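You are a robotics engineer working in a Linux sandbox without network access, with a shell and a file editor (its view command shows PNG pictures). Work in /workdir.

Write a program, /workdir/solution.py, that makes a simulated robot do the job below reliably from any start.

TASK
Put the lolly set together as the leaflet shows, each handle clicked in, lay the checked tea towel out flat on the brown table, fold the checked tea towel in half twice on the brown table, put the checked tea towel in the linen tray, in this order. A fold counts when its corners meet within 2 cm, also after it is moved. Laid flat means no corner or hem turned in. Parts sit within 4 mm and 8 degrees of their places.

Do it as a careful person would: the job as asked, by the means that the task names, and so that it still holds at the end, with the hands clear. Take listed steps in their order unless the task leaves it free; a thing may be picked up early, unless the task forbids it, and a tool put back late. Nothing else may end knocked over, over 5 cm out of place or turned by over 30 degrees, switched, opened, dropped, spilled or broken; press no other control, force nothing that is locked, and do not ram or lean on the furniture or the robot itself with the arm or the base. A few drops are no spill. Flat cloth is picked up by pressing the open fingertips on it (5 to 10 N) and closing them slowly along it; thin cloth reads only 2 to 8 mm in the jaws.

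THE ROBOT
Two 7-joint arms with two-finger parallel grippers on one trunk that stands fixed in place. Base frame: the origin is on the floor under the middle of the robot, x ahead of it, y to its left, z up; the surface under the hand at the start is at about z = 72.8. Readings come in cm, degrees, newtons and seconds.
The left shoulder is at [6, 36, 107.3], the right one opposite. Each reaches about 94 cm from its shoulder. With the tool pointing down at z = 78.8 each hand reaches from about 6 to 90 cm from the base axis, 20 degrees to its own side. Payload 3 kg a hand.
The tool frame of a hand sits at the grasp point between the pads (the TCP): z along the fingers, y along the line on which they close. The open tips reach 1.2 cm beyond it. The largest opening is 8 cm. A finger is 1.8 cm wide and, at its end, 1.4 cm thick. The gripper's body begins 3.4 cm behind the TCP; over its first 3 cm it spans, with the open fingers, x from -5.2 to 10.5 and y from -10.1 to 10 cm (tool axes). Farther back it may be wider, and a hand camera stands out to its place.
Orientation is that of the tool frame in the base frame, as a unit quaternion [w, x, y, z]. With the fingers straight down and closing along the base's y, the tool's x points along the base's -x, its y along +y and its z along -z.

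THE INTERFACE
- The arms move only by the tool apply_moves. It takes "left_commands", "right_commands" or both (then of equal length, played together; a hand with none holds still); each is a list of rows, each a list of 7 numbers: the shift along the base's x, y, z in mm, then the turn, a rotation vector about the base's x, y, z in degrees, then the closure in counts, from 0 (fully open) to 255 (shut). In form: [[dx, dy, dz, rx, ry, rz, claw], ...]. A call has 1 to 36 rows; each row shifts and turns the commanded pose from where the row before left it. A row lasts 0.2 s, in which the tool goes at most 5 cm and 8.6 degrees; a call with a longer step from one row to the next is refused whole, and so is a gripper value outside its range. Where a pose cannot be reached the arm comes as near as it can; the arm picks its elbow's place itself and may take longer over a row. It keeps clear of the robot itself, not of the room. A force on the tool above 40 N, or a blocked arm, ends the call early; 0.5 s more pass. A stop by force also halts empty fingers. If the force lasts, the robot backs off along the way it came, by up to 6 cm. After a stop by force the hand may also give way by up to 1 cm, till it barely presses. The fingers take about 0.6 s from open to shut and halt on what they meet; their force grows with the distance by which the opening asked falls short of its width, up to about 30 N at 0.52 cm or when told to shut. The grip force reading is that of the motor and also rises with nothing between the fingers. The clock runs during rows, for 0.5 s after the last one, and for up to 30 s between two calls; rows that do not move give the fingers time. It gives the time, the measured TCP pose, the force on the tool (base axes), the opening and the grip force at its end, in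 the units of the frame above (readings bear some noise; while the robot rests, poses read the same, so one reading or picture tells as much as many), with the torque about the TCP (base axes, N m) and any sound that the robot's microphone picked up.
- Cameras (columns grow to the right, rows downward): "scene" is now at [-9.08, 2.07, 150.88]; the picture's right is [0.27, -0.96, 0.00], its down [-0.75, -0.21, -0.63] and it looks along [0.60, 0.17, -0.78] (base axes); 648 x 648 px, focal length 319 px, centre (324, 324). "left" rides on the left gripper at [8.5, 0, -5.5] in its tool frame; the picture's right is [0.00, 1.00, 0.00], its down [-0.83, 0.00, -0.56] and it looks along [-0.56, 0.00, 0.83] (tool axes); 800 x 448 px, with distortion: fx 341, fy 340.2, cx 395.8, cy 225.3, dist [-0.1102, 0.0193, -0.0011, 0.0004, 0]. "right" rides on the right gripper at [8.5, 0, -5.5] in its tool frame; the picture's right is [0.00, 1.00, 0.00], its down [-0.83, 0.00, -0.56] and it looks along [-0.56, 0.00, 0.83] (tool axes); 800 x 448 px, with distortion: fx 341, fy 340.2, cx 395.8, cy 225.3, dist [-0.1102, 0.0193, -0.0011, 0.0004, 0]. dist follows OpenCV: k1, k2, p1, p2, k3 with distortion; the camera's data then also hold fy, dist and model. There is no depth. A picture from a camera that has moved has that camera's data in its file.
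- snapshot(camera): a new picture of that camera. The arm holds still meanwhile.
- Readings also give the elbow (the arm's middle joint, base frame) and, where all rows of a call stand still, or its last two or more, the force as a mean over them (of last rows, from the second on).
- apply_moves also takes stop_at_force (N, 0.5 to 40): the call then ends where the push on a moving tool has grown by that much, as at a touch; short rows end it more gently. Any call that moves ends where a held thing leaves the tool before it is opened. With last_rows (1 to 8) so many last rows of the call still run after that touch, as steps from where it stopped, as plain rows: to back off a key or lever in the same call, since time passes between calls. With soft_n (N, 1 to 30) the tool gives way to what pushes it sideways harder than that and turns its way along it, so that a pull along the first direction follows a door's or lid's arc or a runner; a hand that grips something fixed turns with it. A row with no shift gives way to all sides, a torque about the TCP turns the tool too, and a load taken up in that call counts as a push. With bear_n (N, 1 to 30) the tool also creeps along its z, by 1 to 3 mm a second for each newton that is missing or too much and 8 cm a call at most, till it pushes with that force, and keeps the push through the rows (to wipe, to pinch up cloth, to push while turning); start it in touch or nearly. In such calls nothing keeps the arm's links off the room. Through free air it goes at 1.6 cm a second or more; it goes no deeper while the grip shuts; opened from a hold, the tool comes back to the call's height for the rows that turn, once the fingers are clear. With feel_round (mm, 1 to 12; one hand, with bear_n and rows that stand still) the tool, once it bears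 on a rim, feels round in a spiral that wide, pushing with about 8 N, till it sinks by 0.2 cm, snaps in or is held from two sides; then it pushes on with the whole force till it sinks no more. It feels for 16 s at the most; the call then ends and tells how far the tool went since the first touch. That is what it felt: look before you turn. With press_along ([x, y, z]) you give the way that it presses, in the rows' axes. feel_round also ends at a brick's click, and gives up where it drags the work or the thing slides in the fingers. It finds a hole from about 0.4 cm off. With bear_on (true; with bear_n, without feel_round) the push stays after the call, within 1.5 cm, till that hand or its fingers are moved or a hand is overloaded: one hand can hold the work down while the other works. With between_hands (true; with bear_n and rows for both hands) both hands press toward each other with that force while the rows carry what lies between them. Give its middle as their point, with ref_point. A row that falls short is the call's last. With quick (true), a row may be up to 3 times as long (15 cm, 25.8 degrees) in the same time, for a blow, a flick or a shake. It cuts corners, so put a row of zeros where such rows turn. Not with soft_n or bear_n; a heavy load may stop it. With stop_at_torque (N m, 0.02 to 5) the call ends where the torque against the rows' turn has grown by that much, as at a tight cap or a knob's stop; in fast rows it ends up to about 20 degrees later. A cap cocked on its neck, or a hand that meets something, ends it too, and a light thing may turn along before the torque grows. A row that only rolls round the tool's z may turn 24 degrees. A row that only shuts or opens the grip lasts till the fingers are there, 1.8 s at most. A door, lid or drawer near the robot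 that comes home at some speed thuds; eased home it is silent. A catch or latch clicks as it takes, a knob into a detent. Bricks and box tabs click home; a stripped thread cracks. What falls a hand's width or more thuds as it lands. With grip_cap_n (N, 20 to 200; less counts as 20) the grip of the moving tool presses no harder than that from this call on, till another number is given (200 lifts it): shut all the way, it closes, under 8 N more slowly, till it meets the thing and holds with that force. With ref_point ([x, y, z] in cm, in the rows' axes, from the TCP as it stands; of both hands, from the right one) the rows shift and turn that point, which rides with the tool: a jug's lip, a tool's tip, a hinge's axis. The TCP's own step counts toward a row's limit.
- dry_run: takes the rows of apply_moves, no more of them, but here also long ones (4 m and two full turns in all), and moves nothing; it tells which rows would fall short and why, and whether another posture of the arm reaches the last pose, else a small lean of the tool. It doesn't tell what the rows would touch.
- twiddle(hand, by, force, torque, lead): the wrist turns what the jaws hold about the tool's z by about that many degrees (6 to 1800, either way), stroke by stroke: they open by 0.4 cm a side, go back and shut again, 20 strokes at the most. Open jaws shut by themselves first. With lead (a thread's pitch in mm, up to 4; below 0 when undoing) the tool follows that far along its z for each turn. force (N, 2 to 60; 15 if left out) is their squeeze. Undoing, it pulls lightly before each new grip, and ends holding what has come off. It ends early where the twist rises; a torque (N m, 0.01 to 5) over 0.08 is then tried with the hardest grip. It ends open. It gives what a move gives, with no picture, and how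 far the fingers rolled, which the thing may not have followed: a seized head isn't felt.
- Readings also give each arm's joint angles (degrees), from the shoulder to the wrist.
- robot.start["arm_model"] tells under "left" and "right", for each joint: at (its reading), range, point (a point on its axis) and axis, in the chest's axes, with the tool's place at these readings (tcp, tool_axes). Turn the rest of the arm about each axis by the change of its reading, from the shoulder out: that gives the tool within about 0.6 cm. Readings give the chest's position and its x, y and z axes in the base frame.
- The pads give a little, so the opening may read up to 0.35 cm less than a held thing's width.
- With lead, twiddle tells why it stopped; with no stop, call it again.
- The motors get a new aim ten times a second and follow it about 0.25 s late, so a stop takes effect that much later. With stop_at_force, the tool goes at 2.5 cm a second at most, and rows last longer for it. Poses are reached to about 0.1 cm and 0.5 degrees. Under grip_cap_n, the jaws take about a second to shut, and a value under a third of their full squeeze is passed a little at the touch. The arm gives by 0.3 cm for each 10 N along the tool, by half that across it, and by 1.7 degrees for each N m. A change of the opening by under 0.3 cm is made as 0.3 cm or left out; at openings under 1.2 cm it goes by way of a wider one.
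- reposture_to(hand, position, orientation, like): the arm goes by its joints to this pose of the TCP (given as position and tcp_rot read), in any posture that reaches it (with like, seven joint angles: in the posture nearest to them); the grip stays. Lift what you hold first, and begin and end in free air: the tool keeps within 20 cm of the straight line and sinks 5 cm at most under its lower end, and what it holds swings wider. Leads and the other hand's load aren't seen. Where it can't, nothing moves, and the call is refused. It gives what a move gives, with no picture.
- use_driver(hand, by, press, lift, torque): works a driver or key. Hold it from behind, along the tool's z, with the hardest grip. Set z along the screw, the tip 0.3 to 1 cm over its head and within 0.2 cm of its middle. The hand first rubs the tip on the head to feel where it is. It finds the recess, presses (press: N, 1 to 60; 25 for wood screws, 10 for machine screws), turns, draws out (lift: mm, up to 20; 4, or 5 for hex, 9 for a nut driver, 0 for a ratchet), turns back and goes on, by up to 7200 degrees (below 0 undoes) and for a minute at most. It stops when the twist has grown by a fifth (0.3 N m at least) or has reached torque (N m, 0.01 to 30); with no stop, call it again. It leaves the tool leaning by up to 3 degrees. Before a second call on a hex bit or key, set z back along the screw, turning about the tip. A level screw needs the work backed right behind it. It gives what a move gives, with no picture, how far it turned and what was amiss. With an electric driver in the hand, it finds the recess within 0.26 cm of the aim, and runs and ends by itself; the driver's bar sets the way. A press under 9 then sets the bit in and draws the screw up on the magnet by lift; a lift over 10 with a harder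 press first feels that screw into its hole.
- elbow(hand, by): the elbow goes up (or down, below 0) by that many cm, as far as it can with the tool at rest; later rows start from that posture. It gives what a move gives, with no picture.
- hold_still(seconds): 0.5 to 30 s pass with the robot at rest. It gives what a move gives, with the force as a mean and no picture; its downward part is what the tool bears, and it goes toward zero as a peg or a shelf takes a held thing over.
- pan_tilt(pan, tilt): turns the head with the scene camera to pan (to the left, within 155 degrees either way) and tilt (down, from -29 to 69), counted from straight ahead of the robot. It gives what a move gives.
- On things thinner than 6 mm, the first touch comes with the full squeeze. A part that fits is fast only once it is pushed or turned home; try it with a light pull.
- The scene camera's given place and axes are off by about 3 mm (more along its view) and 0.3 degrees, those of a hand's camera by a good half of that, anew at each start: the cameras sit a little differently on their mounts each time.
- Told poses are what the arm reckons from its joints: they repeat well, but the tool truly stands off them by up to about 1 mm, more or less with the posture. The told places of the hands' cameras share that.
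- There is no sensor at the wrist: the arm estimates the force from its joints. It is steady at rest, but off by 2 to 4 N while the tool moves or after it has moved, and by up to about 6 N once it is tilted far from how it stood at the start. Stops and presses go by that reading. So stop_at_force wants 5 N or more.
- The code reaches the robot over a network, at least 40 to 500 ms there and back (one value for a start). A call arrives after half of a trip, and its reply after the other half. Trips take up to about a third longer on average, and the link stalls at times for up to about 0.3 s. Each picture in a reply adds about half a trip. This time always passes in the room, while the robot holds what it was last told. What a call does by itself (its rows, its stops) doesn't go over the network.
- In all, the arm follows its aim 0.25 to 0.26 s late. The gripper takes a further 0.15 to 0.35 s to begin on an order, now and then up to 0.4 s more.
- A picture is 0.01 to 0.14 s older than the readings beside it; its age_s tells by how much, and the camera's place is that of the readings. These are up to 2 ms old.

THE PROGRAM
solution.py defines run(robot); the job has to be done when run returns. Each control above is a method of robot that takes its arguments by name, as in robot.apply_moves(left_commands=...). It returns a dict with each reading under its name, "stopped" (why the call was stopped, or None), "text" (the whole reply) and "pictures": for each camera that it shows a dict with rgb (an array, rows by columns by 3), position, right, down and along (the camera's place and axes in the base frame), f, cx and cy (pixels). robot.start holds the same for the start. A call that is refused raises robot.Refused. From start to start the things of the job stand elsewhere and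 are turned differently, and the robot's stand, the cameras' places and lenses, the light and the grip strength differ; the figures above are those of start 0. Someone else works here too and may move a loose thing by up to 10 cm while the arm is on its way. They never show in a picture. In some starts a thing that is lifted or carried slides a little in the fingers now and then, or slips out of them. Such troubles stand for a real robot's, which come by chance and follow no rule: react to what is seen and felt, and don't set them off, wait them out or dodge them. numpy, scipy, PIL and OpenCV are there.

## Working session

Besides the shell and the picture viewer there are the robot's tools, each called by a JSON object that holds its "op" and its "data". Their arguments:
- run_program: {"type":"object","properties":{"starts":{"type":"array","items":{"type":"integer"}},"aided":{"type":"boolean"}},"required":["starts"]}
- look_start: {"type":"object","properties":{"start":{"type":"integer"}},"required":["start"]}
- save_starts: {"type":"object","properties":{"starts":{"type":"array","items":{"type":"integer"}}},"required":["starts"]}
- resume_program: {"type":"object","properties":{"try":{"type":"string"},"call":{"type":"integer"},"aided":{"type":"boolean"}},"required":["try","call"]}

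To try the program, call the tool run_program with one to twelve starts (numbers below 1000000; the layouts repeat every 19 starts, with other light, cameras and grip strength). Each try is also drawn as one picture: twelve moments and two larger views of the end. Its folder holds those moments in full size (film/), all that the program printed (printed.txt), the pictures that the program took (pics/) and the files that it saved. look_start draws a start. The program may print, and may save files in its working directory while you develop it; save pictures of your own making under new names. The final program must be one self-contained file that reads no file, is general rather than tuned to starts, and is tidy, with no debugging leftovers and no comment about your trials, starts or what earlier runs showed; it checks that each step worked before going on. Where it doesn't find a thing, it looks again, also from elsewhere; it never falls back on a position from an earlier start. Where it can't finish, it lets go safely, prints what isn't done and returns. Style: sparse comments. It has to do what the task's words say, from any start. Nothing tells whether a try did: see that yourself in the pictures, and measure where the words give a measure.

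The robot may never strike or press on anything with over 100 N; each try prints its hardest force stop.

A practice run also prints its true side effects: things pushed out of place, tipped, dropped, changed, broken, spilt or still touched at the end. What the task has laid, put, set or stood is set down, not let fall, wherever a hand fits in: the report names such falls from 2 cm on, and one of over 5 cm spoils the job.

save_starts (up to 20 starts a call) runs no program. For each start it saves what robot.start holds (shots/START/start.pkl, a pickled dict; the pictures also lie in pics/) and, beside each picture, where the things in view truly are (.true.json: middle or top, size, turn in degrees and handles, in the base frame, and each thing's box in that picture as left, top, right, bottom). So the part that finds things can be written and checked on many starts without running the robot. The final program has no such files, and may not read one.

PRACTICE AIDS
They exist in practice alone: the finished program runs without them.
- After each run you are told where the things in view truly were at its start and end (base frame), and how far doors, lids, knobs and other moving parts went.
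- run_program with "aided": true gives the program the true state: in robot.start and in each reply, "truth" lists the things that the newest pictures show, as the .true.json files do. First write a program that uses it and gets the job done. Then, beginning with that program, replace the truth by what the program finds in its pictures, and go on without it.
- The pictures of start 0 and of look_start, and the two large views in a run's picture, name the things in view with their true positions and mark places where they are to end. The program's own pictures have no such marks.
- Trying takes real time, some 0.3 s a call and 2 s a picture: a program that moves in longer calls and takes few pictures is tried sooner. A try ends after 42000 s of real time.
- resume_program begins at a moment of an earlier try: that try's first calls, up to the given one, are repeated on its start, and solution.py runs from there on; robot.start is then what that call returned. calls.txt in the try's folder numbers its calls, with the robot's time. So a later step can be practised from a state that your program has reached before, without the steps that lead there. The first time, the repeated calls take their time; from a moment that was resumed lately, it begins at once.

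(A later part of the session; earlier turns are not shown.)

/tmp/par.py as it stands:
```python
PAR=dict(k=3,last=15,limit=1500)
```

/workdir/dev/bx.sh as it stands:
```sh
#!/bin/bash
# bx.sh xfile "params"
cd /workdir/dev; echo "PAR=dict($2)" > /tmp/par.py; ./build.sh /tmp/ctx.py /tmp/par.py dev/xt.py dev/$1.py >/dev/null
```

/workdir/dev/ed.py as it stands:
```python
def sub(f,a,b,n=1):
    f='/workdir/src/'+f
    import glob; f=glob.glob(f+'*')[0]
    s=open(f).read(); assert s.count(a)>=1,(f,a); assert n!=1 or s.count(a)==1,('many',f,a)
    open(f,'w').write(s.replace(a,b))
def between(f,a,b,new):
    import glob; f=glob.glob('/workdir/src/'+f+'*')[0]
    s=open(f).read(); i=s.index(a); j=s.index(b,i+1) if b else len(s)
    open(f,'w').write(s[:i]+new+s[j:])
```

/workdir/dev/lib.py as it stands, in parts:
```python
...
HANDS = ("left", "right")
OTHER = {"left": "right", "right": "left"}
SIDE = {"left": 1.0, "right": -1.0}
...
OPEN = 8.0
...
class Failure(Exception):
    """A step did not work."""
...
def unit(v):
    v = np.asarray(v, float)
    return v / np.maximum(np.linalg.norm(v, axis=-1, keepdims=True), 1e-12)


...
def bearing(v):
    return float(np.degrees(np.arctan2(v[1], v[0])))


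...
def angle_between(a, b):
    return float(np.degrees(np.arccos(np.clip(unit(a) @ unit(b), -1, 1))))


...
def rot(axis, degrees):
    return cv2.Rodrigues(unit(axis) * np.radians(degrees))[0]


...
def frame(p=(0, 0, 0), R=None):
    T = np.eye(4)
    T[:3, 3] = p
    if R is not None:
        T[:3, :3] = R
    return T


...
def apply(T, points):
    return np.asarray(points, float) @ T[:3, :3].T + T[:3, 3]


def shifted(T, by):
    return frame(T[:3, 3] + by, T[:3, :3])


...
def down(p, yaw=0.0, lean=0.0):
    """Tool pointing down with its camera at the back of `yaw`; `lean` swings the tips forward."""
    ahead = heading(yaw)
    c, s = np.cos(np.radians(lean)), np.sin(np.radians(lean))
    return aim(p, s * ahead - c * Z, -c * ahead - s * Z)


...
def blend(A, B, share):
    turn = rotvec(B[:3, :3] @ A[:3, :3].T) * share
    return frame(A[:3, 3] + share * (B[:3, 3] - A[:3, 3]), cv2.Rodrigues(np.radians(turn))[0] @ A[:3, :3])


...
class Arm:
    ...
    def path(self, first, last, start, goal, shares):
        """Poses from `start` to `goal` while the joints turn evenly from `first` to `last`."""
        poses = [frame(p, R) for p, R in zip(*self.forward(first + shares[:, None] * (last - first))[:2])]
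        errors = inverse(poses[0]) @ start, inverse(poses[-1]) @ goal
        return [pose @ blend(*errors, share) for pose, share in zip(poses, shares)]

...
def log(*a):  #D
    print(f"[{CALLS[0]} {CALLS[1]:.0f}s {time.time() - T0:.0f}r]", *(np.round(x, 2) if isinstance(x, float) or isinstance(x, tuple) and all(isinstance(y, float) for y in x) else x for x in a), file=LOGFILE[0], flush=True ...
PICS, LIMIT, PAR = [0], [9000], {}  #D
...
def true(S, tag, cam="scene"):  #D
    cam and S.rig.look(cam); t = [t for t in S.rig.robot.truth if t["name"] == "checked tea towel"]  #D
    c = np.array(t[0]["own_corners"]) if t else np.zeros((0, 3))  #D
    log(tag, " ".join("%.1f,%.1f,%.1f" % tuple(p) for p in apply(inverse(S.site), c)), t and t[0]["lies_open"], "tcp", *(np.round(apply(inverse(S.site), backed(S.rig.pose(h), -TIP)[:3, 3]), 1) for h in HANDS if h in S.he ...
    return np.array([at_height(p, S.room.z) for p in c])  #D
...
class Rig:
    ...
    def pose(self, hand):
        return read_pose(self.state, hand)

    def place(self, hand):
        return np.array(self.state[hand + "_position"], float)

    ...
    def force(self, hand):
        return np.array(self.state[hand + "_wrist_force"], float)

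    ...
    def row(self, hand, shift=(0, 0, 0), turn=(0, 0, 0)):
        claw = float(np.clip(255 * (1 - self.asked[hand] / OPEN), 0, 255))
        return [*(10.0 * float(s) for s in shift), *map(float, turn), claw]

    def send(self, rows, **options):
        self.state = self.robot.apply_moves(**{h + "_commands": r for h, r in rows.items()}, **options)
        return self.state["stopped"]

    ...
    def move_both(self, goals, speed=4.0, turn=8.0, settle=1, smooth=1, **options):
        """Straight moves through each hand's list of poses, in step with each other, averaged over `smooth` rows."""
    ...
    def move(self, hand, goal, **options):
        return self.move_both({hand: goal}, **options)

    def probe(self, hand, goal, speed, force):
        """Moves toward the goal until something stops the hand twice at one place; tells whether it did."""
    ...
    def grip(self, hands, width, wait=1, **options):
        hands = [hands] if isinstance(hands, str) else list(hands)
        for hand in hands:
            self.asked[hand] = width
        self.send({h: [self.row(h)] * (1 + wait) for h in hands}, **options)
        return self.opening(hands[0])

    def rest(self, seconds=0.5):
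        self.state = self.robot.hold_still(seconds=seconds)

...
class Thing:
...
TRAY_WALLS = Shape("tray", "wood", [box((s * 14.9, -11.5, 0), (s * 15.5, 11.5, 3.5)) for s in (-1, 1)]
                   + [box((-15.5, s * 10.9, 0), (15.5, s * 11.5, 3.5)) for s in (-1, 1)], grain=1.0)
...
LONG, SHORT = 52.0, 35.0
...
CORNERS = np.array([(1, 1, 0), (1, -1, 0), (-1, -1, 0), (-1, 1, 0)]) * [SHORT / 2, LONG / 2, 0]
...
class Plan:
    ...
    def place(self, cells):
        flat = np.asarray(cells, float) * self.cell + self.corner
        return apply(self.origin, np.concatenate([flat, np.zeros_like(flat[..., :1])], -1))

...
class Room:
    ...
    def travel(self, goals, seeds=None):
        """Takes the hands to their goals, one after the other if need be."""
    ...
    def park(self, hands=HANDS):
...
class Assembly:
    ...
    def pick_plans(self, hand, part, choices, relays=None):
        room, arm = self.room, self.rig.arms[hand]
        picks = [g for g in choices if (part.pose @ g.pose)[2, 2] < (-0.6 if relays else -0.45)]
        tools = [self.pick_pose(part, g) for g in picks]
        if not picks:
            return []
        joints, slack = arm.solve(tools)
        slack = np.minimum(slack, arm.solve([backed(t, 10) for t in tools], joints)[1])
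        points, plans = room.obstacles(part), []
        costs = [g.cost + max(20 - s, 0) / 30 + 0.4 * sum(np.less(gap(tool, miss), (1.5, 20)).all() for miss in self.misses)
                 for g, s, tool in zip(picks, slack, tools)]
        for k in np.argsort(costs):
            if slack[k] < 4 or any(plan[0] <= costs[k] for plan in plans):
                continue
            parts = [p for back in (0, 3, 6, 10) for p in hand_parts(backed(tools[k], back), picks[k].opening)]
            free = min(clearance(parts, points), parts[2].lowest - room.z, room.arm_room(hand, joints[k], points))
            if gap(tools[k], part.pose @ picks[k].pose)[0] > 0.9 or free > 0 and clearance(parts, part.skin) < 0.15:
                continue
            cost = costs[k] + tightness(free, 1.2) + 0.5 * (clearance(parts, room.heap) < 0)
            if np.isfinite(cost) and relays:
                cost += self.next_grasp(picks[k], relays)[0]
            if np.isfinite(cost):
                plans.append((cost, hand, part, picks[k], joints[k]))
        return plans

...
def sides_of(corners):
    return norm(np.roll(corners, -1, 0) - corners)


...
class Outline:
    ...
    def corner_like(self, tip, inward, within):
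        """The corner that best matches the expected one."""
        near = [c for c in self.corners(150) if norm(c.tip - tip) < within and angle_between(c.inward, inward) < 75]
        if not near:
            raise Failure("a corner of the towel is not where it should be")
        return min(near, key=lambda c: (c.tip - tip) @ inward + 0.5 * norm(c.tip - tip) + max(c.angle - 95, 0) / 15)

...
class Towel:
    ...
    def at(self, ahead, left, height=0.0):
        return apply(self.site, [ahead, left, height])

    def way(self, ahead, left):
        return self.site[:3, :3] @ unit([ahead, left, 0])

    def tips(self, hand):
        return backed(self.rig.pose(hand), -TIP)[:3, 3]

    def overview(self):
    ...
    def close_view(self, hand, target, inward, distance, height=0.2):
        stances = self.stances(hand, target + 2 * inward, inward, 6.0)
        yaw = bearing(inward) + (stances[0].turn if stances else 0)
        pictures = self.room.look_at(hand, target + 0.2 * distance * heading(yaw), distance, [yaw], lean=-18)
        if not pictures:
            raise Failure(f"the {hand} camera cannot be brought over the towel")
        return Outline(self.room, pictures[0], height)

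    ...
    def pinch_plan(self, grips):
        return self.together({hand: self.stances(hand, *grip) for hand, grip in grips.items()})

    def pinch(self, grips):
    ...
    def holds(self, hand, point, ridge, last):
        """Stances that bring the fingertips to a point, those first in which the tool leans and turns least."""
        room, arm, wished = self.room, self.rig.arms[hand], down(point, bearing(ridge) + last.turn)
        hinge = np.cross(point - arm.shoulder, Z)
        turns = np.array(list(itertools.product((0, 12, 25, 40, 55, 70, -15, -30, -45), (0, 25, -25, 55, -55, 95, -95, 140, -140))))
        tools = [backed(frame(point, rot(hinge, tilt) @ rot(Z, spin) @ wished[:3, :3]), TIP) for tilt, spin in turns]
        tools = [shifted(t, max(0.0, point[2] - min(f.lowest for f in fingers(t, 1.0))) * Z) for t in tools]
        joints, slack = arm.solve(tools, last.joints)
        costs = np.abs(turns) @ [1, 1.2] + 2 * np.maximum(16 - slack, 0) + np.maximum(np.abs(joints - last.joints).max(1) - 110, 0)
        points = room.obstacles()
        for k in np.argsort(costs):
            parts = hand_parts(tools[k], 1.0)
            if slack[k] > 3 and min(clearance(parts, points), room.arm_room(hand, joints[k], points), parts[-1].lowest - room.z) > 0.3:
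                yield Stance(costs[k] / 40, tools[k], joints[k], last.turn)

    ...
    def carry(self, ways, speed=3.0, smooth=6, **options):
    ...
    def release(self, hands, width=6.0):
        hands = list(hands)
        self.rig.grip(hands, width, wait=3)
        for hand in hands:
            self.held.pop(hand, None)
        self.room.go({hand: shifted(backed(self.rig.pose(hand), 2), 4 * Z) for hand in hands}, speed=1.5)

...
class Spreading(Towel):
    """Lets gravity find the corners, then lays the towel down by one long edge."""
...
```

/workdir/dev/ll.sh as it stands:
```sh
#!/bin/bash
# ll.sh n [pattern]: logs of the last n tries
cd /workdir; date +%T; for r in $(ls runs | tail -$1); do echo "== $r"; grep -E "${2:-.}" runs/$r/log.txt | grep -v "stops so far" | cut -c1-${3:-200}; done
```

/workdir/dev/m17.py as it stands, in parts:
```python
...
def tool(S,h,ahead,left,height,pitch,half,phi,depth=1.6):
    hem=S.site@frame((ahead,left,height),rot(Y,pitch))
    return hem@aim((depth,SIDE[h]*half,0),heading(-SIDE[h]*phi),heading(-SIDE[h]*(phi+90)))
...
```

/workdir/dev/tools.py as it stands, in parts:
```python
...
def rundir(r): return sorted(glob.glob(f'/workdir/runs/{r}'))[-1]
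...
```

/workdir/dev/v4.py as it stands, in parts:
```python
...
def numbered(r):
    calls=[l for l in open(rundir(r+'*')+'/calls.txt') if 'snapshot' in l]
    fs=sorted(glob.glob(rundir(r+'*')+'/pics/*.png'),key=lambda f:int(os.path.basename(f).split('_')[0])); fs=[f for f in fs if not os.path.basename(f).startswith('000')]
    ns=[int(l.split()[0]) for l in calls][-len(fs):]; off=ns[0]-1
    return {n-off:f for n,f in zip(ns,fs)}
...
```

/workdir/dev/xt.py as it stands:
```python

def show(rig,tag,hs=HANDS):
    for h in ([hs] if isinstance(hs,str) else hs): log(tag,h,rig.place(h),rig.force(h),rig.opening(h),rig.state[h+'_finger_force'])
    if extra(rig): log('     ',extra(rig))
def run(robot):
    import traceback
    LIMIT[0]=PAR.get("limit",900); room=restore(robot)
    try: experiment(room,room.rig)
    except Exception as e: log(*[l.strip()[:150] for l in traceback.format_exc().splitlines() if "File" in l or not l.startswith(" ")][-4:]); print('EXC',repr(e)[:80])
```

View /workdir/dev/a.png

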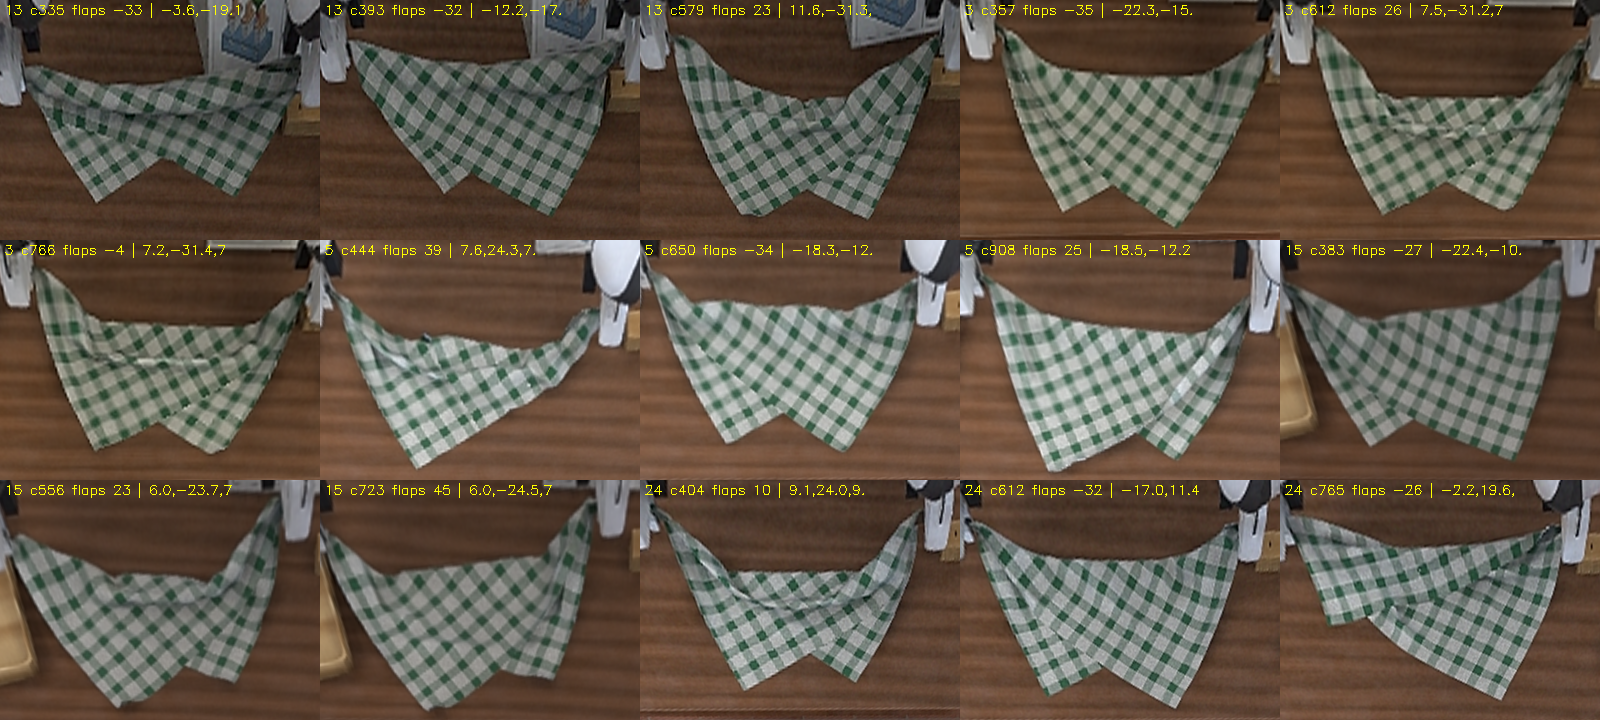

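```bash
cd /workdir/dev; python3 ctx.py 086_start{3,5,12,13,14,15,22,24,9,4,10} >/dev/null; cat > xg.py <<'E'
def sheet(S,tag=""):
    outline = S.overview(); pose, length, width, dents = outline.sheet()
    c=true(S, f"SHEET {outline.area/LONG/SHORT:.2f} {tag} {length:.1f} {width:.1f} corners {dents[:, 0]} hems {dents[:, 4:-4].max(1)} |", None)
    if len(c): log("   true sides", sides_of(c))
    return outline, apply(pose, np.sign(CORNERS) * [width / 2, length / 2, 0])
def touch(S, grips):
    room, rig, (_, plan) = S.room, S.rig, S.pinch_plan(grips)
    if plan is None: raise Failure("the hands cannot get at the towel")
    return touch_plan(S, plan, grips)
def touch_plan(S, plan, grips):
    room, rig = S.room, S.rig
    rig.asked.update({hand: grip[2] for hand, grip in grips.items()})
    room.travel({h: shifted(s.tool, 5 * Z) for h, s in plan.items()}, {h: s.joints for h, s in plan.items()})
    rig.move_both({h: shifted(s.tool, 1.3 * Z) for h, s in plan.items()}, speed=0.5, settle=0, stop_at_force=7)
    for hand, stance in plan.items():
        rig.probe(hand, shifted(stance.tool, -0.6 * Z), 0.16, 6)
    log("touch", *(f"{h} {rig.place(h)[2] - s.tool[2, 3]:.2f} {rig.force(h)} lean {angle_between(s.tool[:3, 2], -Z):.0f}" for h, s in plan.items()))
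    return plan
def splay(S, hand, spot, ridge, w0=3.0, f=4):
    rig = S.rig; S.room.park([OTHER[hand]])
    touch(S, {hand: (spot, ridge, w0)})
    rows = []
    for rig.asked[hand] in [w0, w0, *np.linspace(w0, OPEN, 10), OPEN, OPEN]: rows.append(rig.row(hand))
    st = rig.send({hand: rows}, bear_n=f, press_along=[0, 0, -1])
    log("splay", hand, st, rig.force(hand), S.tips(hand)[2] - S.room.z)
    rig.move(hand, shifted(rig.pose(hand), 5 * Z), speed=1.5)
def wipe(S, hand, end, way, length=13, f=2, width=0.0, far=32):
    rig, other = S.rig, OTHER[hand]
    grips = {other: (end - far * way, -way, 0.0), hand: (end, way, width)}
    _, plan = S.pinch_plan(grips)
    if plan is None: return log("no plan")
    plan[hand].tool = shifted(plan[hand].tool, -length * way)
    touch_plan(S, plan, grips)
    rig.send({other: [rig.row(other)] * 4}, bear_n=12, bear_on=True, press_along=[0, 0, -1])
    goal = shifted(rig.pose(hand), length * way)
    for share in (0.5, 1):
        st = rig.move(hand, blend(rig.pose(hand), goal, share), speed=0.7, settle=0, bear_n=f, press_along=[0, 0, -1])
        log("wipe", hand, st, rig.force(hand), rig.force(other), S.tips(hand)[2] - S.room.z)
    rig.move_both({h: shifted(rig.pose(h), 5 * Z) for h in HANDS}, speed=1.5)
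def peek(S, hand, tip, inward, tag):
    S.close_view(hand, tip + 3 * inward, inward, 20); true(S, "PEEK " + tag, None)
def experiment(room,rig):
    S=Spreading(room); room.tray=Thing(TRAY_WALLS,room.tray.pose)
    outline, corners = sheet(S)
    inwards = unit(unit(np.roll(corners, 1, 0) - corners) + unit(np.roll(corners, -1, 0) - corners))
    for hand, tip, inward in zip(HANDS + HANDS[::-1], corners, inwards):
        try:
            room.park([OTHER[hand]]); peek(S, hand, tip, inward, "before")
            splay(S, hand, tip + 7 * inward, inward); peek(S, hand, tip, inward, "splayed")
            wipe(S, hand, tip - 1.5 * inward, -inward); peek(S, hand, tip, inward, "wiped")
        except Failure as e: log("FAIL", e)
    sheet(S)
E
./bx.sh xg "limit=6000"; grep -n "^CORNERS\|^LONG\|^TRAY_WALLS" ../src/*.py; cat ../src/36_stow.py | head -24
```

```text
../src/12_models.py:21:TRAY_WALLS = Shape("tray", "wood", [box((s * 14.9, -11.5, 0), (s * 15.5, 11.5, 3.5)) for s in (-1, 1)]
../src/12_models.py:26:LONG, SHORT = 52.0, 35.0
../src/12_models.py:28:CORNERS = np.array([(1, 1, 0), (1, -1, 0), (-1, -1, 0), (-1, 1, 0)]) * [SHORT / 2, LONG / 2, 0]
# ---------------------------------------------------------------- the tray

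def locate_tray(room):
    room.park()
    for turn in (0, -15, 15):
        room.rig.turn_head(turn + (40 if room.tray is None else bearing(room.tray.pose[:3, 3])), 50)
        tray = find_tray(room.rig.look("scene"), room.table, room.tray)
        if tray:
            room.tray = Thing(TRAY_WALLS, tray.pose)
            log("tray", tray.pose[:3, 3], bearing(tray.pose[:3, 0]), [(t.get("centre"), t.get("yaw")) for t in room.rig.robot.truth if "tray" in t["name"]])  #D
            return tray.pose
    raise Failure("the tray is not to be seen")


def slide_tray(room, goal):
    """Takes a wall of the tray with the left hand and slides the tray to the goal."""
    rig, arm = room.rig, room.rig.arms["left"]
    for _ in range(4):
        now = room.tray.pose
        goal = min((goal @ frame(R=rot(Z, half)) for half in (0, 180)), key=lambda p: gap(p, now)[1])
        if gap(now, goal)[0] < 1.5 and gap(now, goal)[1] < 5:
            return
        way, options = [blend(now, goal, share) for share in np.linspace(0, 1, 9)], []
        walls = (0, 15.2), (90, 11.2), (180, 15.2), (270, 11.2)
```

{"op": "resume_program", "data": {"try": "086_start13", "call": 421, "aided": true}}

```text
start 13: the program ran to its end; ended at 1085 s after 63 calls; force stops 0; side effects: none; picture: runs/087_start13/film.png
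truly, at the start (base frame, cm): lolly stand middle [63.2, -24.7, 75.1], turned -84.0 degrees; filling funnel middle [46.2, -9.8, 75.7], turned -95.0 degrees; lolly mould middle [55.9, -9.8, 76.6], turned -90.0 degrees; lolly mould middle [51.9, -18.6, 76.6], turned -96.0 degrees; lolly mould middle [50.9, -37.4, 76.6], turned -78.0 degrees; lolly handle middle [54.1, 0.1, 74.6], turned 65.0 degrees; lolly handle middle [62.6, -42.0, 74.6], turned 114.0 degrees; lolly handle middle [68.7, -7.9, 74.6], turned 146.0 degrees; checked tea towel middle [65.1, 17.1, 75.1], its own corners [[56.9, 12.7, 73.1], [64.3, 4.2, 74.3], [75.3, 28.1, 73.1], [60.7, 28.8, 73.2]], 25% lying open; brown table top [74.2, 15.3, 73.0], turned -84.0 degrees; tray top [60.6, 60.0, 73.6], turned -95.0 degrees; drying block middle [75.0, -23.3, 74.5], turned -84.0 degrees; lolly set leaflet middle [95.6, -16.6, 86.2], turned -72.0 degrees
truly, at the end (base frame, cm): lolly stand middle [62.9, -34.5, 75.1], turned -85.0 degrees; filling funnel middle [66.6, -34.2, 77.3], turned 117.0 degrees; lolly mould middle [60.8, -29.1, 77.4], turned 95.0 degrees; lolly mould middle [61.3, -34.6, 77.4], turned 95.0 degrees; lolly mould middle [61.8, -40.3, 77.4], turned 95.0 degrees; lolly handle middle [60.8, -29.1, 80.3], turned 95.0 degrees; lolly handle middle [61.8, -40.3, 80.3], turned -85.0 degrees; lolly handle middle [61.3, -34.6, 80.3], turned 95.0 degrees; checked tea towel middle [57.5, 13.4, 73.1], its own corners [[44.8, -14.8, 73.1], [77.6, -7.3, 74.1], [68.7, 41.6, 73.7], [37.2, 30.9, 74.0]], 95% lying open; brown table top [74.2, 15.3, 73.0], turned -84.0 degrees; tray top [60.6, 60.0, 73.6], turned -95.0 degrees
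```

{"op": "resume_program", "data": {"try": "086_start3", "call": 385, "aided": true}}

```text
start 3: the program ran to its end; ended at 1034 s after 63 calls; force stops 0; side effects: none; picture: runs/088_start3/film.png
truly, at the start (base frame, cm): lolly stand middle [63.0, -27.6, 74.4], turned -85.0 degrees; filling funnel middle [51.0, -14.8, 75.0], turned -75.0 degrees; lolly mould middle [49.4, -27.3, 75.9], turned -84.0 degrees; lolly mould middle [51.5, -33.3, 75.9], turned -75.0 degrees; lolly mould middle [51.5, -40.9, 75.9], turned -77.0 degrees; lolly handle middle [61.5, -1.7, 73.9], turned 158.0 degrees; lolly handle middle [60.4, -46.4, 73.9], turned 132.0 degrees; lolly handle middle [71.0, -12.3, 73.9], turned -178.0 degrees; checked tea towel middle [54.2, 15.1, 74.5], its own corners [[47.0, 10.7, 73.2], [54.8, 3.4, 72.3], [64.9, 24.6, 72.3], [46.8, 21.0, 74.9]], 21% lying open; brown table top [71.8, 11.7, 72.3], turned -79.0 degrees; tray top [53.4, 56.0, 72.9], turned -96.0 degrees; drying block middle [75.9, -26.7, 73.8], turned -79.0 degrees
truly, at the end (base frame, cm): lolly stand middle [65.0, -35.7, 74.4], turned -85.0 degrees; filling funnel middle [68.7, -35.4, 76.6], turned 56.0 degrees; lolly mould middle [62.8, -30.3, 76.7], turned 96.0 degrees; lolly mould middle [63.3, -35.9, 76.7], turned 95.0 degrees; lolly mould middle [63.8, -41.5, 76.7], turned 96.0 degrees; lolly handle middle [62.8, -30.3, 79.6], turned 96.0 degrees; lolly handle middle [63.8, -41.5, 79.6], turned 97.0 degrees; lolly handle middle [63.3, -35.9, 79.6], turned 95.0 degrees; checked tea towel middle [56.6, 10.4, 72.4], its own corners [[44.1, -18.1, 73.0], [76.9, -11.6, 72.3], [68.6, 38.5, 72.3], [34.8, 31.1, 72.6]], 95% lying open; brown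 table top [71.8, 11.7, 72.3], turned -79.0 degrees; tray top [53.4, 56.0, 72.9], turned -96.0 degrees
```

```bash
cd /workdir/dev; ./ll.sh 2 . 190
```

```text
14:45:03
== 087_start13
[5 953s 1668r] SHEET 0.94  51.7 35.3 corners [1.25 1.03 0.77 3.36] hems [1.24 0.95 3.16 2.16] | -16.8,-24.3,-0.0 17.1,-21.4,1.0 12.6,29.1,0.6 -17.8,23.0,1.2 0.94 tcp
[5 953s 1668r]    true sides [34.01 50.76 31.03 47.28]
[7 958s 1672r] PEEK before -16.8,-24.3,-0.0 17.1,-21.4,1.0 12.6,29.1,0.6 -17.8,23.0,1.2 0.94 tcp
[11 966s 1680r] touch left 0.08 [ 1.8 -0.1  2.4] lean 0
[12 976s 1701r] splay left None [ 0.3 -1.5  1.3] 0.08
[15 979s 1704r] PEEK splayed -16.7,-24.4,-0.0 17.5,-20.6,1.0 11.6,29.5,0.6 -17.8,23.0,1.2 0.94 tcp
[15 979s 1706r] travel ['right', 'left'] -0.8 [['right', 'left']]
[15 979s 1706r] FAIL there is no clear way for the arms
[18 991s 1713r] PEEK before -16.7,-24.4,-0.0 17.5,-20.6,1.0 11.6,29.5,0.6 -17.8,23.0,1.2 0.94 tcp
[22 999s 1725r] touch right 0.22 [-2.1  1.   2.2] lean 0
[23 1003s 1737r] splay right None [-1.9  1.8  4.1] 0.23
[26 1006s 1741r] PEEK splayed -16.7,-24.4,-0.0 17.3,-20.1,1.0 11.8,29.3,0.6 -17.8,23.0,1.2 0.94 tcp
[26 1006s 1741r] no plan
[27 1006s 1742r] PEEK wiped -16.7,-24.4,-0.0 17.3,-20.1,1.0 11.8,29.3,0.6 -17.8,23.0,1.2 0.94 tcp
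[29 1010s 1745r] PEEK before -16.7,-24.4,-0.0 17.3,-20.1,1.0 11.8,29.3,0.6 -17.8,23.0,1.2 0.94 tcp
[33 1019s 1754r] touch right 0.17 [-1.   0.8  1.2] lean 0
[34 1022s 1763r] splay right None [-0.1  0.2  4.5] 0.15
[37 1026s 1767r] PEEK splayed -16.8,-23.7,-0.0 16.5,-20.3,1.0 12.1,29.1,0.6 -17.8,23.0,1.2 0.94 tcp
[43 1042s 1789r] touch left 0.02 [ 2.4 -1.6  0.8] lean 0 right 0.14 [-2.1  0.6  2. ] lean 0
[45 1046s 1800r] wipe right None [-1.3  1.2  1.3] [-0.1 -0.5 11.9] 0.17
[46 1048s 1807r] wipe right None [-1.5  2.   1.9] [ 0.3 -0.5 11.7] 0.14
[49 1052s 1811r] PEEK wiped -17.7,-24.9,-0.0 15.7,-20.9,1.0 12.3,28.6,0.6 -18.2,22.6,1.2 0.94 tcp
[52 1059s 1816r] PEEK before -17.7,-24.9,-0.0 15.7,-20.9,1.0 12.3,28.6,0.6 -18.2,22.6,1.2 0.94 tcp
[56 1067s 1829r] touch left 0.07 [-0.1 -0.7  0.4] lean 12
[57 1075s 1850r] splay left None [ 0.8 -1.6  3.2] 0.25
[60 1078s 1854r] PEEK splayed -17.7,-24.9,-0.0 15.7,-20.9,1.0 11.9,28.7,0.6 -20.5,21.3,0.9 0.95 tcp
[60 1078s 1856r] travel ['right', 'left'] -4.1 [['right', 'left']]
[60 1078s 1856r] FAIL there is no clear way for the arms
[63 1085s 1860r] SHEET 0.95  51.2 35.7 corners [1.53 1.78 0.37 3.45] hems [1.41 0.66 1.85 2.01] | -17.7,-24.9,-0.0 15.7,-20.9,1.0 11.9,28.7,0.6 -20.5,21.3,0.9 0.95 tcp
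[63 1085s 1860r]    true sides [33.65 49.7  33.27 46.33]
== 088_start3
[5 902s 1017r] SHEET 0.97  51.6 35.6 corners [1.31 1.49 1.64 0.8 ] hems [1.09 1.34 0.8  1.  ] | -20.1,-24.6,1.0 14.8,-24.8,-0.0 10.2,25.9,-0.0 -21.9,24.7,0.4 0.97 tcp
[5 902s 1017r]    true sides [34.87 50.92 32.16 49.29]
[7 907s 1020r] PEEK before -20.1,-24.6,1.0 14.8,-24.8,-0.0 10.2,25.9,-0.0 -21.9,24.7,0.4 0.97 tcp
[11 916s 1029r] touch left 0.18 [-0.1 -0.5  0. ] lean 0
[12 920s 1037r] splay left None [-0.9 -2.2  4.1] 0.16
[15 923s 1041r] PEEK splayed -19.8,-24.7,0.9 15.4,-23.9,-0.0 12.5,27.3,-0.0 -22.2,24.8,0.4 0.97 tcp
[15 923s 1042r] travel ['right', 'left'] 0.0 [['right', 'left']]
[15 923s 1042r] FAIL there is no clear way for the arms
[18 935s 1049r] PEEK before -19.8,-24.7,0.9 15.4,-23.9,-0.0 12.5,27.3,-0.0 -22.2,24.8,0.4 0.97 tcp
[22 944s 1058r] touch right 0.21 [0.7 1.6 1.2] lean 0
[23 948s 1068r] splay right None [0.  1.6 4.2] 0.18
[26 952s 1072r] PEEK splayed -19.7,-24.9,0.8 15.4,-23.4,-0.0 12.5,27.3,-0.0 -22.2,24.8,0.4 0.96 tcp
[26 952s 1074r] travel ['left', 'right'] -4.0 [['left', 'right']]
[26 952s 1074r] FAIL there is no clear way for the arms
[28 958s 1077r] PEEK before -19.7,-24.9,0.8 15.4,-23.4,-0.0 12.5,27.3,-0.0 -22.2,24.8,0.4 0.96 tcp
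[32 966s 1087r] touch right 0.20 [1.6 2.1 0.7] lean 0
[33 970s 1096r] splay right None [ 1.2 -0.8  4.6] 0.18
[36 973s 1101r] PEEK splayed -18.7,-25.5,0.6 15.4,-23.4,-0.0 12.5,27.3,-0.0 -22.2,24.8,0.4 0.97 tcp
[42 990s 1123r] touch left 0.14 [-0.6 -0.4  0.1] lean 0 right 0.17 [1.5 1.1 0.2] lean 0
[44 994s 1133r] wipe right None [3.6 4.2 1.9] [-0.3  0.2 11.9] 0.14
[45 997s 1139r] wipe right None [4.2 1.7 1.8] [-0.8  0.3 12.7] 0.16
[48 1001s 1144r] PEEK wiped -19.2,-26.4,0.6 14.0,-24.2,-0.0 12.0,26.5,-0.0 -23.0,23.1,0.3 0.94 tcp
[51 1008s 1149r] PEEK before -19.2,-26.4,0.6 14.0,-24.2,-0.0 12.0,26.5,-0.0 -23.0,23.1,0.3 0.94 tcp
[55 1017s 1157r] touch left 0.17 [0.1 0.8 0.2] lean 12
[56 1021s 1165r] splay left None [ 0.5 -0.4  3.6] 0.34
[59 1024s 1169r] PEEK splayed -19.3,-26.4,0.7 14.0,-24.2,-0.0 12.3,26.5,-0.0 -22.1,23.6,0.3 0.95 tcp
[59 1024s 1171r] travel ['right', 'left'] -4.0 [['right', 'left']]
[59 1024s 1171r] FAIL there is no clear way for the arms
[63 1033s 1176r] SHEET 0.96  50.9 35.6 corners [1.16 2.48 0.38 1.27] hems [1.56 0.84 0.86 0.9 ] | -19.3,-26.4,0.7 14.0,-24.2,-0.0 12.3,26.5,-0.0 -22.1,23.6,0.3 0.95 tcp
[63 1033s 1176r]    true sides [33.44 50.78 34.6  50.07]
```

```bash
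cd /workdir/dev; python3 v4.py 5 320 'PEEK|SHEET' 087_start13::160,20,480,360 088_start3::160,20,480,360
```

```text
(no output)
```

View /workdir/dev/a.png

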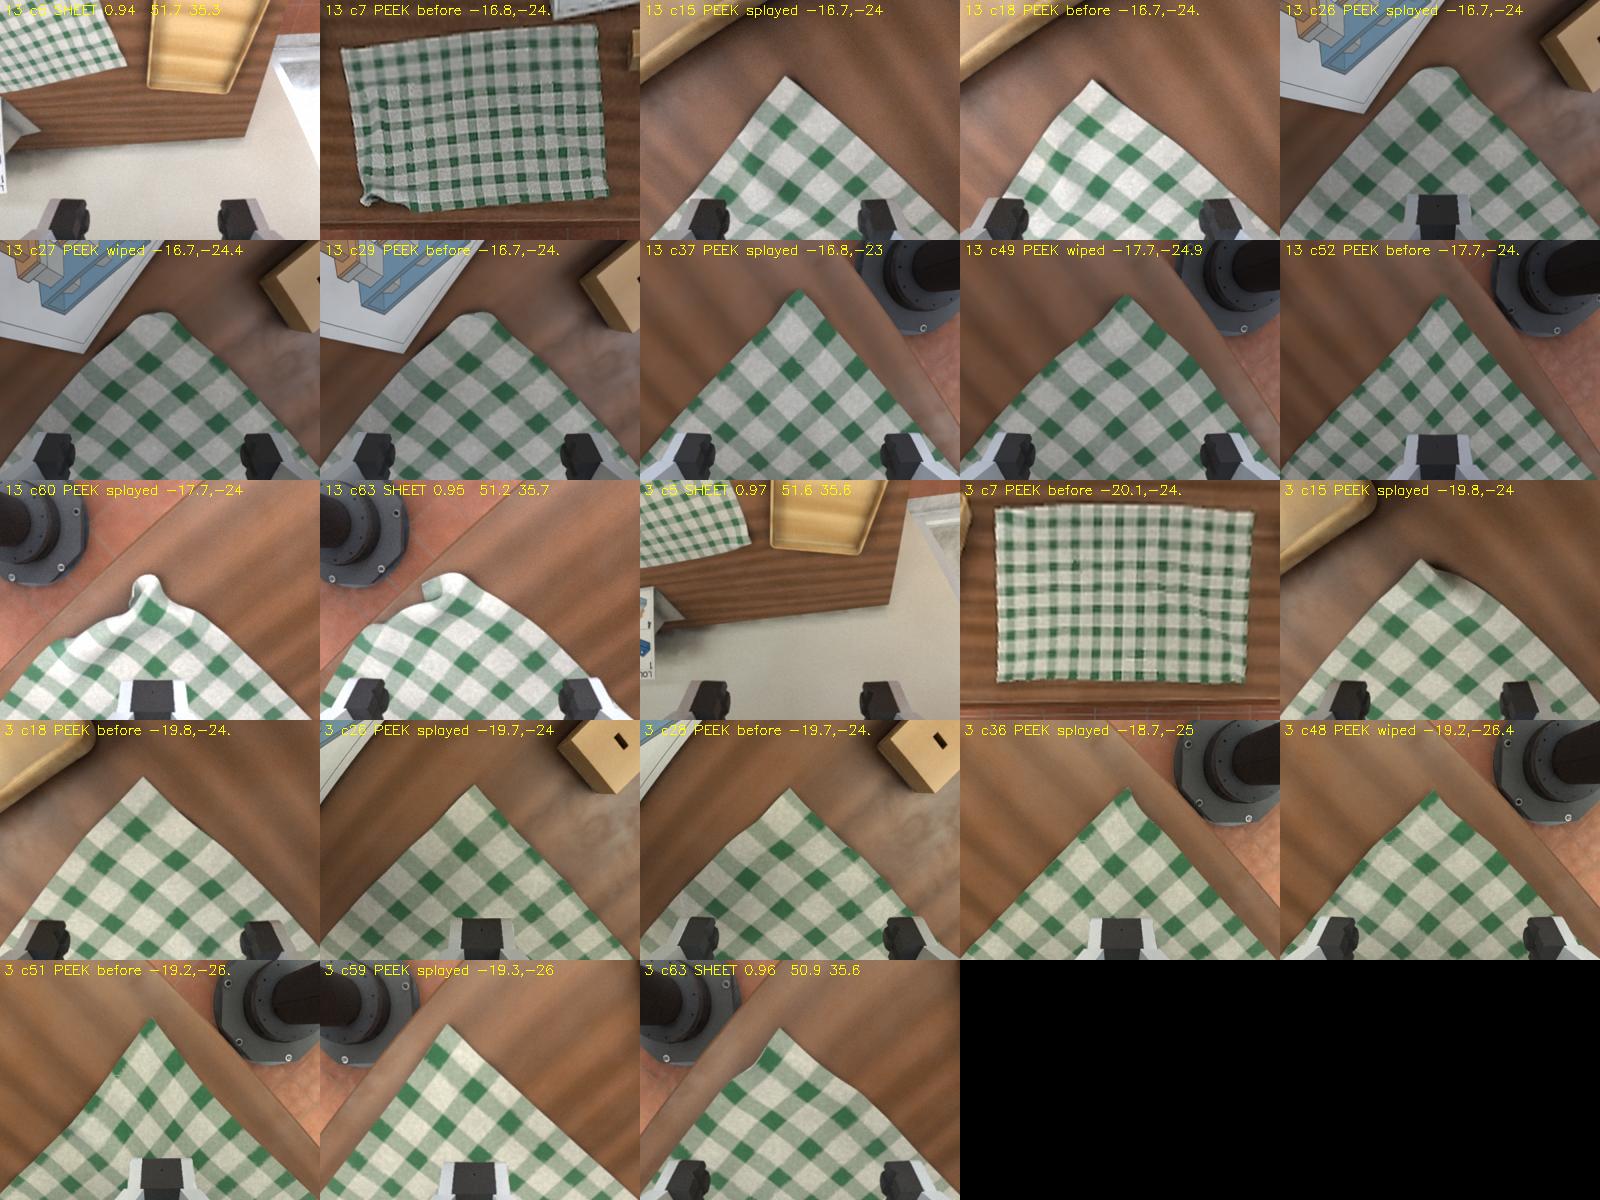

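```bash
cd /workdir/dev; ls ../runs/087_start13/pics/*.png | xargs -n1 basename | sort -n | tail -18 | tr '\n' ' '; sed -n 419,428p ../runs/087_start13/calls.txt; tail -1 ../runs/087_start13/calls.txt
```

```text
471_scene.png 472_scene.png 473_left.png 476_scene.png 478_left.png 486_left.png 489_right.png 498_right.png 499_right.png 501_right.png 509_right.png 521_right.png 525_left.png 533_left.png 536_scene.png 419 948.1 s apply_moves
420 949.3 s pan_tilt
421 949.4 s snapshot
422 949.6 s snapshot
423 949.9 s snapshot
424 951.2 s hold_still
425 952.6 s pan_tilt
426 952.7 s snapshot
427 957.5 s apply_moves
428 957.7 s snapshot
484 1084.7 s snapshot
```

```bash
cd /workdir/dev; python3 - <<'E'
s=open('v4.py').read()
s=s.replace("off=ns[0]-1","kinds=[l.split()[-1] for l in open(rundir(r+'*')+'/calls.txt')]\n    off=max([i for i in range(len(kinds)) if kinds[i:i+3]==['snapshot','snapshot','hold_still']],default=0) if os.path.exists(rundir(r+'*')+'/room0.pkl') else 0")
open('v4.py','w').write(s)
E
python3 v4.py 3 520 'PEEK' 087_start13:2,8,9:250,80,280,210; grep -n "FINGER\b\|^def fingers\|^def hand_parts\|^GRIPPER" -A5 ../src/12_models.py | head -50
```

```text
45:FINGER = Shape("finger", "pale",
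46-               [box((-0.88, 0, -0.58), (0.88, 1.42, TIP)),
47-                Hull([(s * x, y, z) for s in (-1, 1) for x, y, z in (
48-                    (0.9, 0.9, -0.5), (0.9, 1.6, -0.5), (1.05, 2.65, -2.5), (1.05, 1.5, -4.0), (1.05, 2.65, -4.0))])])
49:GRIPPER = Shape("gripper", "pale",
50-                [taper((-3.4, 3.9, 20.0), (-5.0, 4.2, 20.5), (-10.0, 4.8, 20.2)),
51-                 box((-5.2, -1.8, -7.6), (-2.0, 1.8, -4.5)),
52-                 Hull([(x, y, z) for y in (-1.1, 1.1) for x, z in ((7.6, -6.1), (9.35, -4.9), (10.6, -6.7), (8.8, -7.9))]),
53-                 Hull([(x, y, z + dz) for y in (-0.5, 0.5) for dz in (-0.6, 0.6) for x, z in ((2, -8.8), (8.5, -6.7))]),
54-                 rounded(9.2, 9.2, 2.7, -10.0, -28.0)], grain=1.0)
--
59:def fingers(tool, opening, shape=FINGER):
60-    return [Thing(shape, tool @ frame(R=rot(Z, turn)) @ frame(opening / 2 * Y)) for turn in (0, 180)]
61-
62-
63:def hand_parts(tool, opening):
64-    return fingers(tool, opening) + [Thing(GRIPPER, tool)]
65-
66-
67-def clearance(parts, points, enough=3.0):
68-    """Distance between solids and a cloud of points, up to `enough`."""
```

View /workdir/dev/a.png

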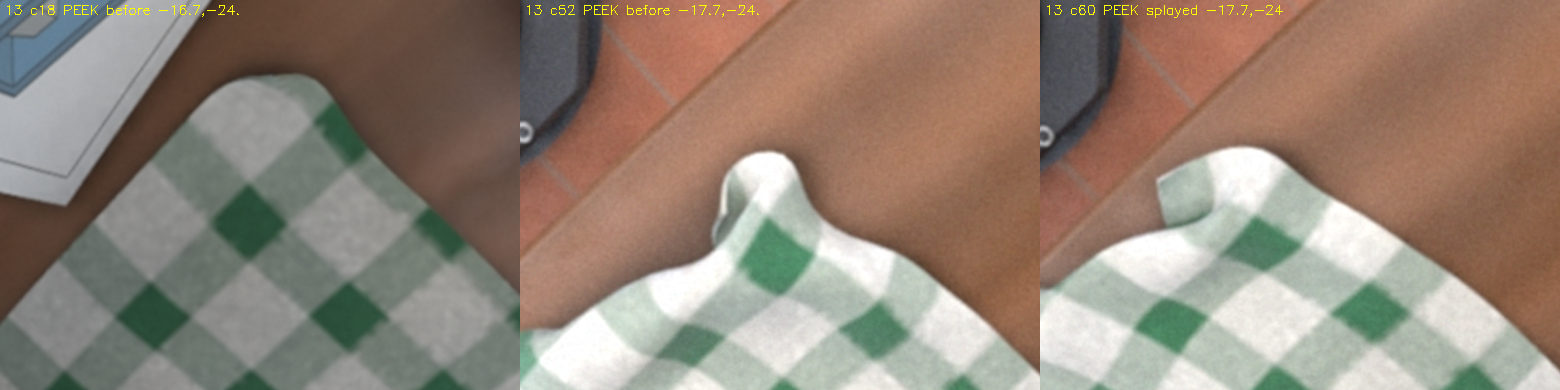

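```bash
cd /workdir; sed -n 1,125p src/00_core.py
```

```text
"""Assembles the lolly set, then spreads the tea towel, folds it twice and lays it in the tray.

Lengths are in cm and angles in degrees; poses are 4x4 matrices in the base frame.
"""
import contextlib
import functools
import itertools

import cv2
import numpy as np
from scipy import ndimage, optimize
from scipy.spatial import ConvexHull, cKDTree
from scipy.spatial.transform import Rotation

HANDS = ("left", "right")
OTHER = {"left": "right", "right": "left"}
SIDE = {"left": 1.0, "right": -1.0}
X, Y, Z = np.eye(3)
OPEN = 8.0
TIP = 1.2
ARM_RADIUS = 7.0


class Failure(Exception):
    """A step did not work."""


# ---------------------------------------------------------------- geometry

def unit(v):
    v = np.asarray(v, float)
    return v / np.maximum(np.linalg.norm(v, axis=-1, keepdims=True), 1e-12)


def norm(v):
    return np.linalg.norm(v, axis=-1)


def heading(degrees):
    return np.array([np.cos(np.radians(degrees)), np.sin(np.radians(degrees)), 0.0])


def bearing(v):
    return float(np.degrees(np.arctan2(v[1], v[0])))


def wrap(degrees, period=360.0):
    return (degrees + period / 2) % period - period / 2


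def angle_between(a, b):
    return float(np.degrees(np.arccos(np.clip(unit(a) @ unit(b), -1, 1))))


def at_height(p, z):
    return np.array([p[0], p[1], z], float)


def rot(axis, degrees):
    return cv2.Rodrigues(unit(axis) * np.radians(degrees))[0]


def rotvec(R):
    return Rotation.from_matrix(R).as_rotvec(degrees=True)


def frame(p=(0, 0, 0), R=None):
    T = np.eye(4)
    T[:3, 3] = p
    if R is not None:
        T[:3, :3] = R
    return T


def inverse(T):
    return frame(-T[:3, :3].T @ T[:3, 3], T[:3, :3].T)


def apply(T, points):
    return np.asarray(points, float) @ T[:3, :3].T + T[:3, 3]


def shifted(T, by):
    return frame(T[:3, 3] + by, T[:3, :3])


def backed(T, by):
    return shifted(T, -by * T[:3, 2])


def twist(v):
    """Small motion from three shifts and a rotation vector."""
    return frame(v[:3], cv2.Rodrigues(np.radians(np.asarray(v[3:6], float)))[0])


def aim(p, along, x_side):
    """Frame at p whose z points along `along`, with its x toward `x_side`."""
    z = unit(along)
    y = unit(np.cross(z, x_side))
    return frame(p, np.column_stack([np.cross(y, z), y, z]))


def down(p, yaw=0.0, lean=0.0):
    """Tool pointing down with its camera at the back of `yaw`; `lean` swings the tips forward."""
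    ahead = heading(yaw)
    c, s = np.cos(np.radians(lean)), np.sin(np.radians(lean))
    return aim(p, s * ahead - c * Z, -c * ahead - s * Z)


def gap(A, B):
    return float(norm(A[:3, 3] - B[:3, 3])), float(norm(rotvec(A[:3, :3] @ B[:3, :3].T)))


def blend(A, B, share):
    turn = rotvec(B[:3, :3] @ A[:3, :3].T) * share
    return frame(A[:3, 3] + share * (B[:3, 3] - A[:3, 3]), cv2.Rodrigues(np.radians(turn))[0] @ A[:3, :3])


# ---------------------------------------------------------------- pictures

class Picture:
    def __init__(self, data, camera):
        self.rgb = np.ascontiguousarray(data["rgb"])
        self.camera, self.tool, self.opening = camera, None, OPEN
        self.told = aim(data["position"], data["along"], data["right"])
```

```bash
cd /workdir/dev; cat > e.py <<'E'
from ed import *
sub('32','''        room, arm, wished = self.room, self.rig.arms[hand], down(point, bearing(ridge) + last.turn)
''','''        room, arm = self.room, self.rig.arms[hand]
        wished = down(point, bearing(ridge), 90 - angle_between(ridge, Z)) @ frame(R=rot(Z, last.turn))
''')
sub('32','''    def way(self, ahead, left):
        return self.site[:3, :3] @ unit([ahead, left, 0])''','''    def way(self, ahead, left, up=0.0):
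        return self.site[:3, :3] @ unit([ahead, left, up])''')
E
python3 e.py; sed -n '1,/^def experiment/p' xg.py | sed '$d' > xg0.py
cat > xh0.py <<'E'
def take_across(S, hand, tip, inward, within=9.0):
    outline = S.close_view(hand, tip, inward, 18 + within)
    corner = outline.corner_like(tip, inward, within)
    true(S, f"PEEK take {hand} {corner.angle:.0f}", None)
    a, b = PAR.get("a", -0.3), PAR.get("b", 4.0)
    S.pinch({hand: (corner.tip + (a + b) / 2 * corner.inward, rot(Z, -90 * SIDE[hand]) @ corner.inward, b - a)})
    true(S, "PEEK held", hand)
def edge(S, *stops):
    return {h: [(S.at(ahead, SIDE[h] * (LONG / 2 - slack), height), S.way(np.sin(np.radians(r)), -SIDE[h], PAR.get("up", 0.6) * np.cos(np.radians(r)))) for ahead, slack, height, r in stops] for h in HANDS}
def flip(S):
    rig, e, s = S.rig, S.edge, PAR.get("slack", 2.2)
    S.carry(edge(S, (e + 8, s, 12, -30), (e + 16, s, 36, 0)), speed=2.5, smooth=3)
    true(S, f"PEEK up {rig.force('left')} {rig.force('right')}")
    S.carry(edge(S, (e - 6, s, 38, 0)), speed=2.0, smooth=3)
    rig.rest(1.5)
    S.carry(edge(S, (e - 6, s, PAR.get("low", 20), 0)), speed=2.0, smooth=2)
    true(S, "PEEK low")
    S.carry(edge(S, (e + 12, s, 12, 40), (10, s, 5, 80), (16.5, s, 0.6, 90)), speed=2.0, smooth=3)
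    true(S, "PEEK laid", "left"); true(S, "PEEK laid", "right")
    S.release(HANDS, 4.0)
E
cat xg0.py xh0.py > xh.py; cat >> xh.py <<'E'
def experiment(room,rig):
    S=Spreading(room); room.tray=Thing(TRAY_WALLS,room.tray.pose)
    outline, corners = sheet(S)
    for hand, corner in zip(HANDS, corners[::-1]): take_across(S, hand, corner, S.way(1, -SIDE[hand]))
    flip(S)
    outline, corners = sheet(S)
    inwards = unit(unit(np.roll(corners, 1, 0) - corners) + unit(np.roll(corners, -1, 0) - corners))
    for hand, tip, inward in zip(HANDS + HANDS[::-1], corners, inwards): peek(S, hand, tip, inward, "after")
E
./bx.sh xh "limit=3000"
```

```text
(no output)
```

{"op": "resume_program", "data": {"try": "086_start13", "call": 421, "aided": true}}

```text
start 13: the program ran to its end; ended at 1006 s after 29 calls; force stops 0; side effects: du towel is still touched; picture: runs/089_start13/film.png
truly, at the start (base frame, cm): lolly stand middle [63.2, -24.7, 75.1], turned -84.0 degrees; filling funnel middle [46.2, -9.8, 75.7], turned -95.0 degrees; lolly mould middle [55.9, -9.8, 76.6], turned -90.0 degrees; lolly mould middle [51.9, -18.6, 76.6], turned -96.0 degrees; lolly mould middle [50.9, -37.4, 76.6], turned -78.0 degrees; lolly handle middle [54.1, 0.1, 74.6], turned 65.0 degrees; lolly handle middle [62.6, -42.0, 74.6], turned 114.0 degrees; lolly handle middle [68.7, -7.9, 74.6], turned 146.0 degrees; checked tea towel middle [65.1, 17.1, 75.1], its own corners [[56.9, 12.7, 73.1], [64.3, 4.2, 74.3], [75.3, 28.1, 73.1], [60.7, 28.8, 73.2]], 25% lying open; brown table top [74.2, 15.3, 73.0], turned -84.0 degrees; tray top [60.6, 60.0, 73.6], turned -95.0 degrees; drying block middle [75.0, -23.3, 74.5], turned -84.0 degrees; lolly set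 leaflet middle [95.6, -16.6, 86.2], turned -72.0 degrees
truly, at the end (base frame, cm): lolly stand middle [62.9, -34.5, 75.1], turned -85.0 degrees; checked tea towel middle [34.4, 11.1, 79.7], its own corners [[36.9, -14.3, 93.6], [38.4, -11.2, 61.7], [29.8, 36.5, 64.4], [29.7, 32.3, 93.4]], 8% lying open; brown table top [74.2, 15.3, 73.0], turned -84.0 degrees; drying block middle [75.0, -23.3, 74.5], turned -84.0 degrees; linen tray middle [60.6, 60.0, 74.7], turned -95.0 degrees
EXC Failure('the arms cannot take the towel where it should go')
```

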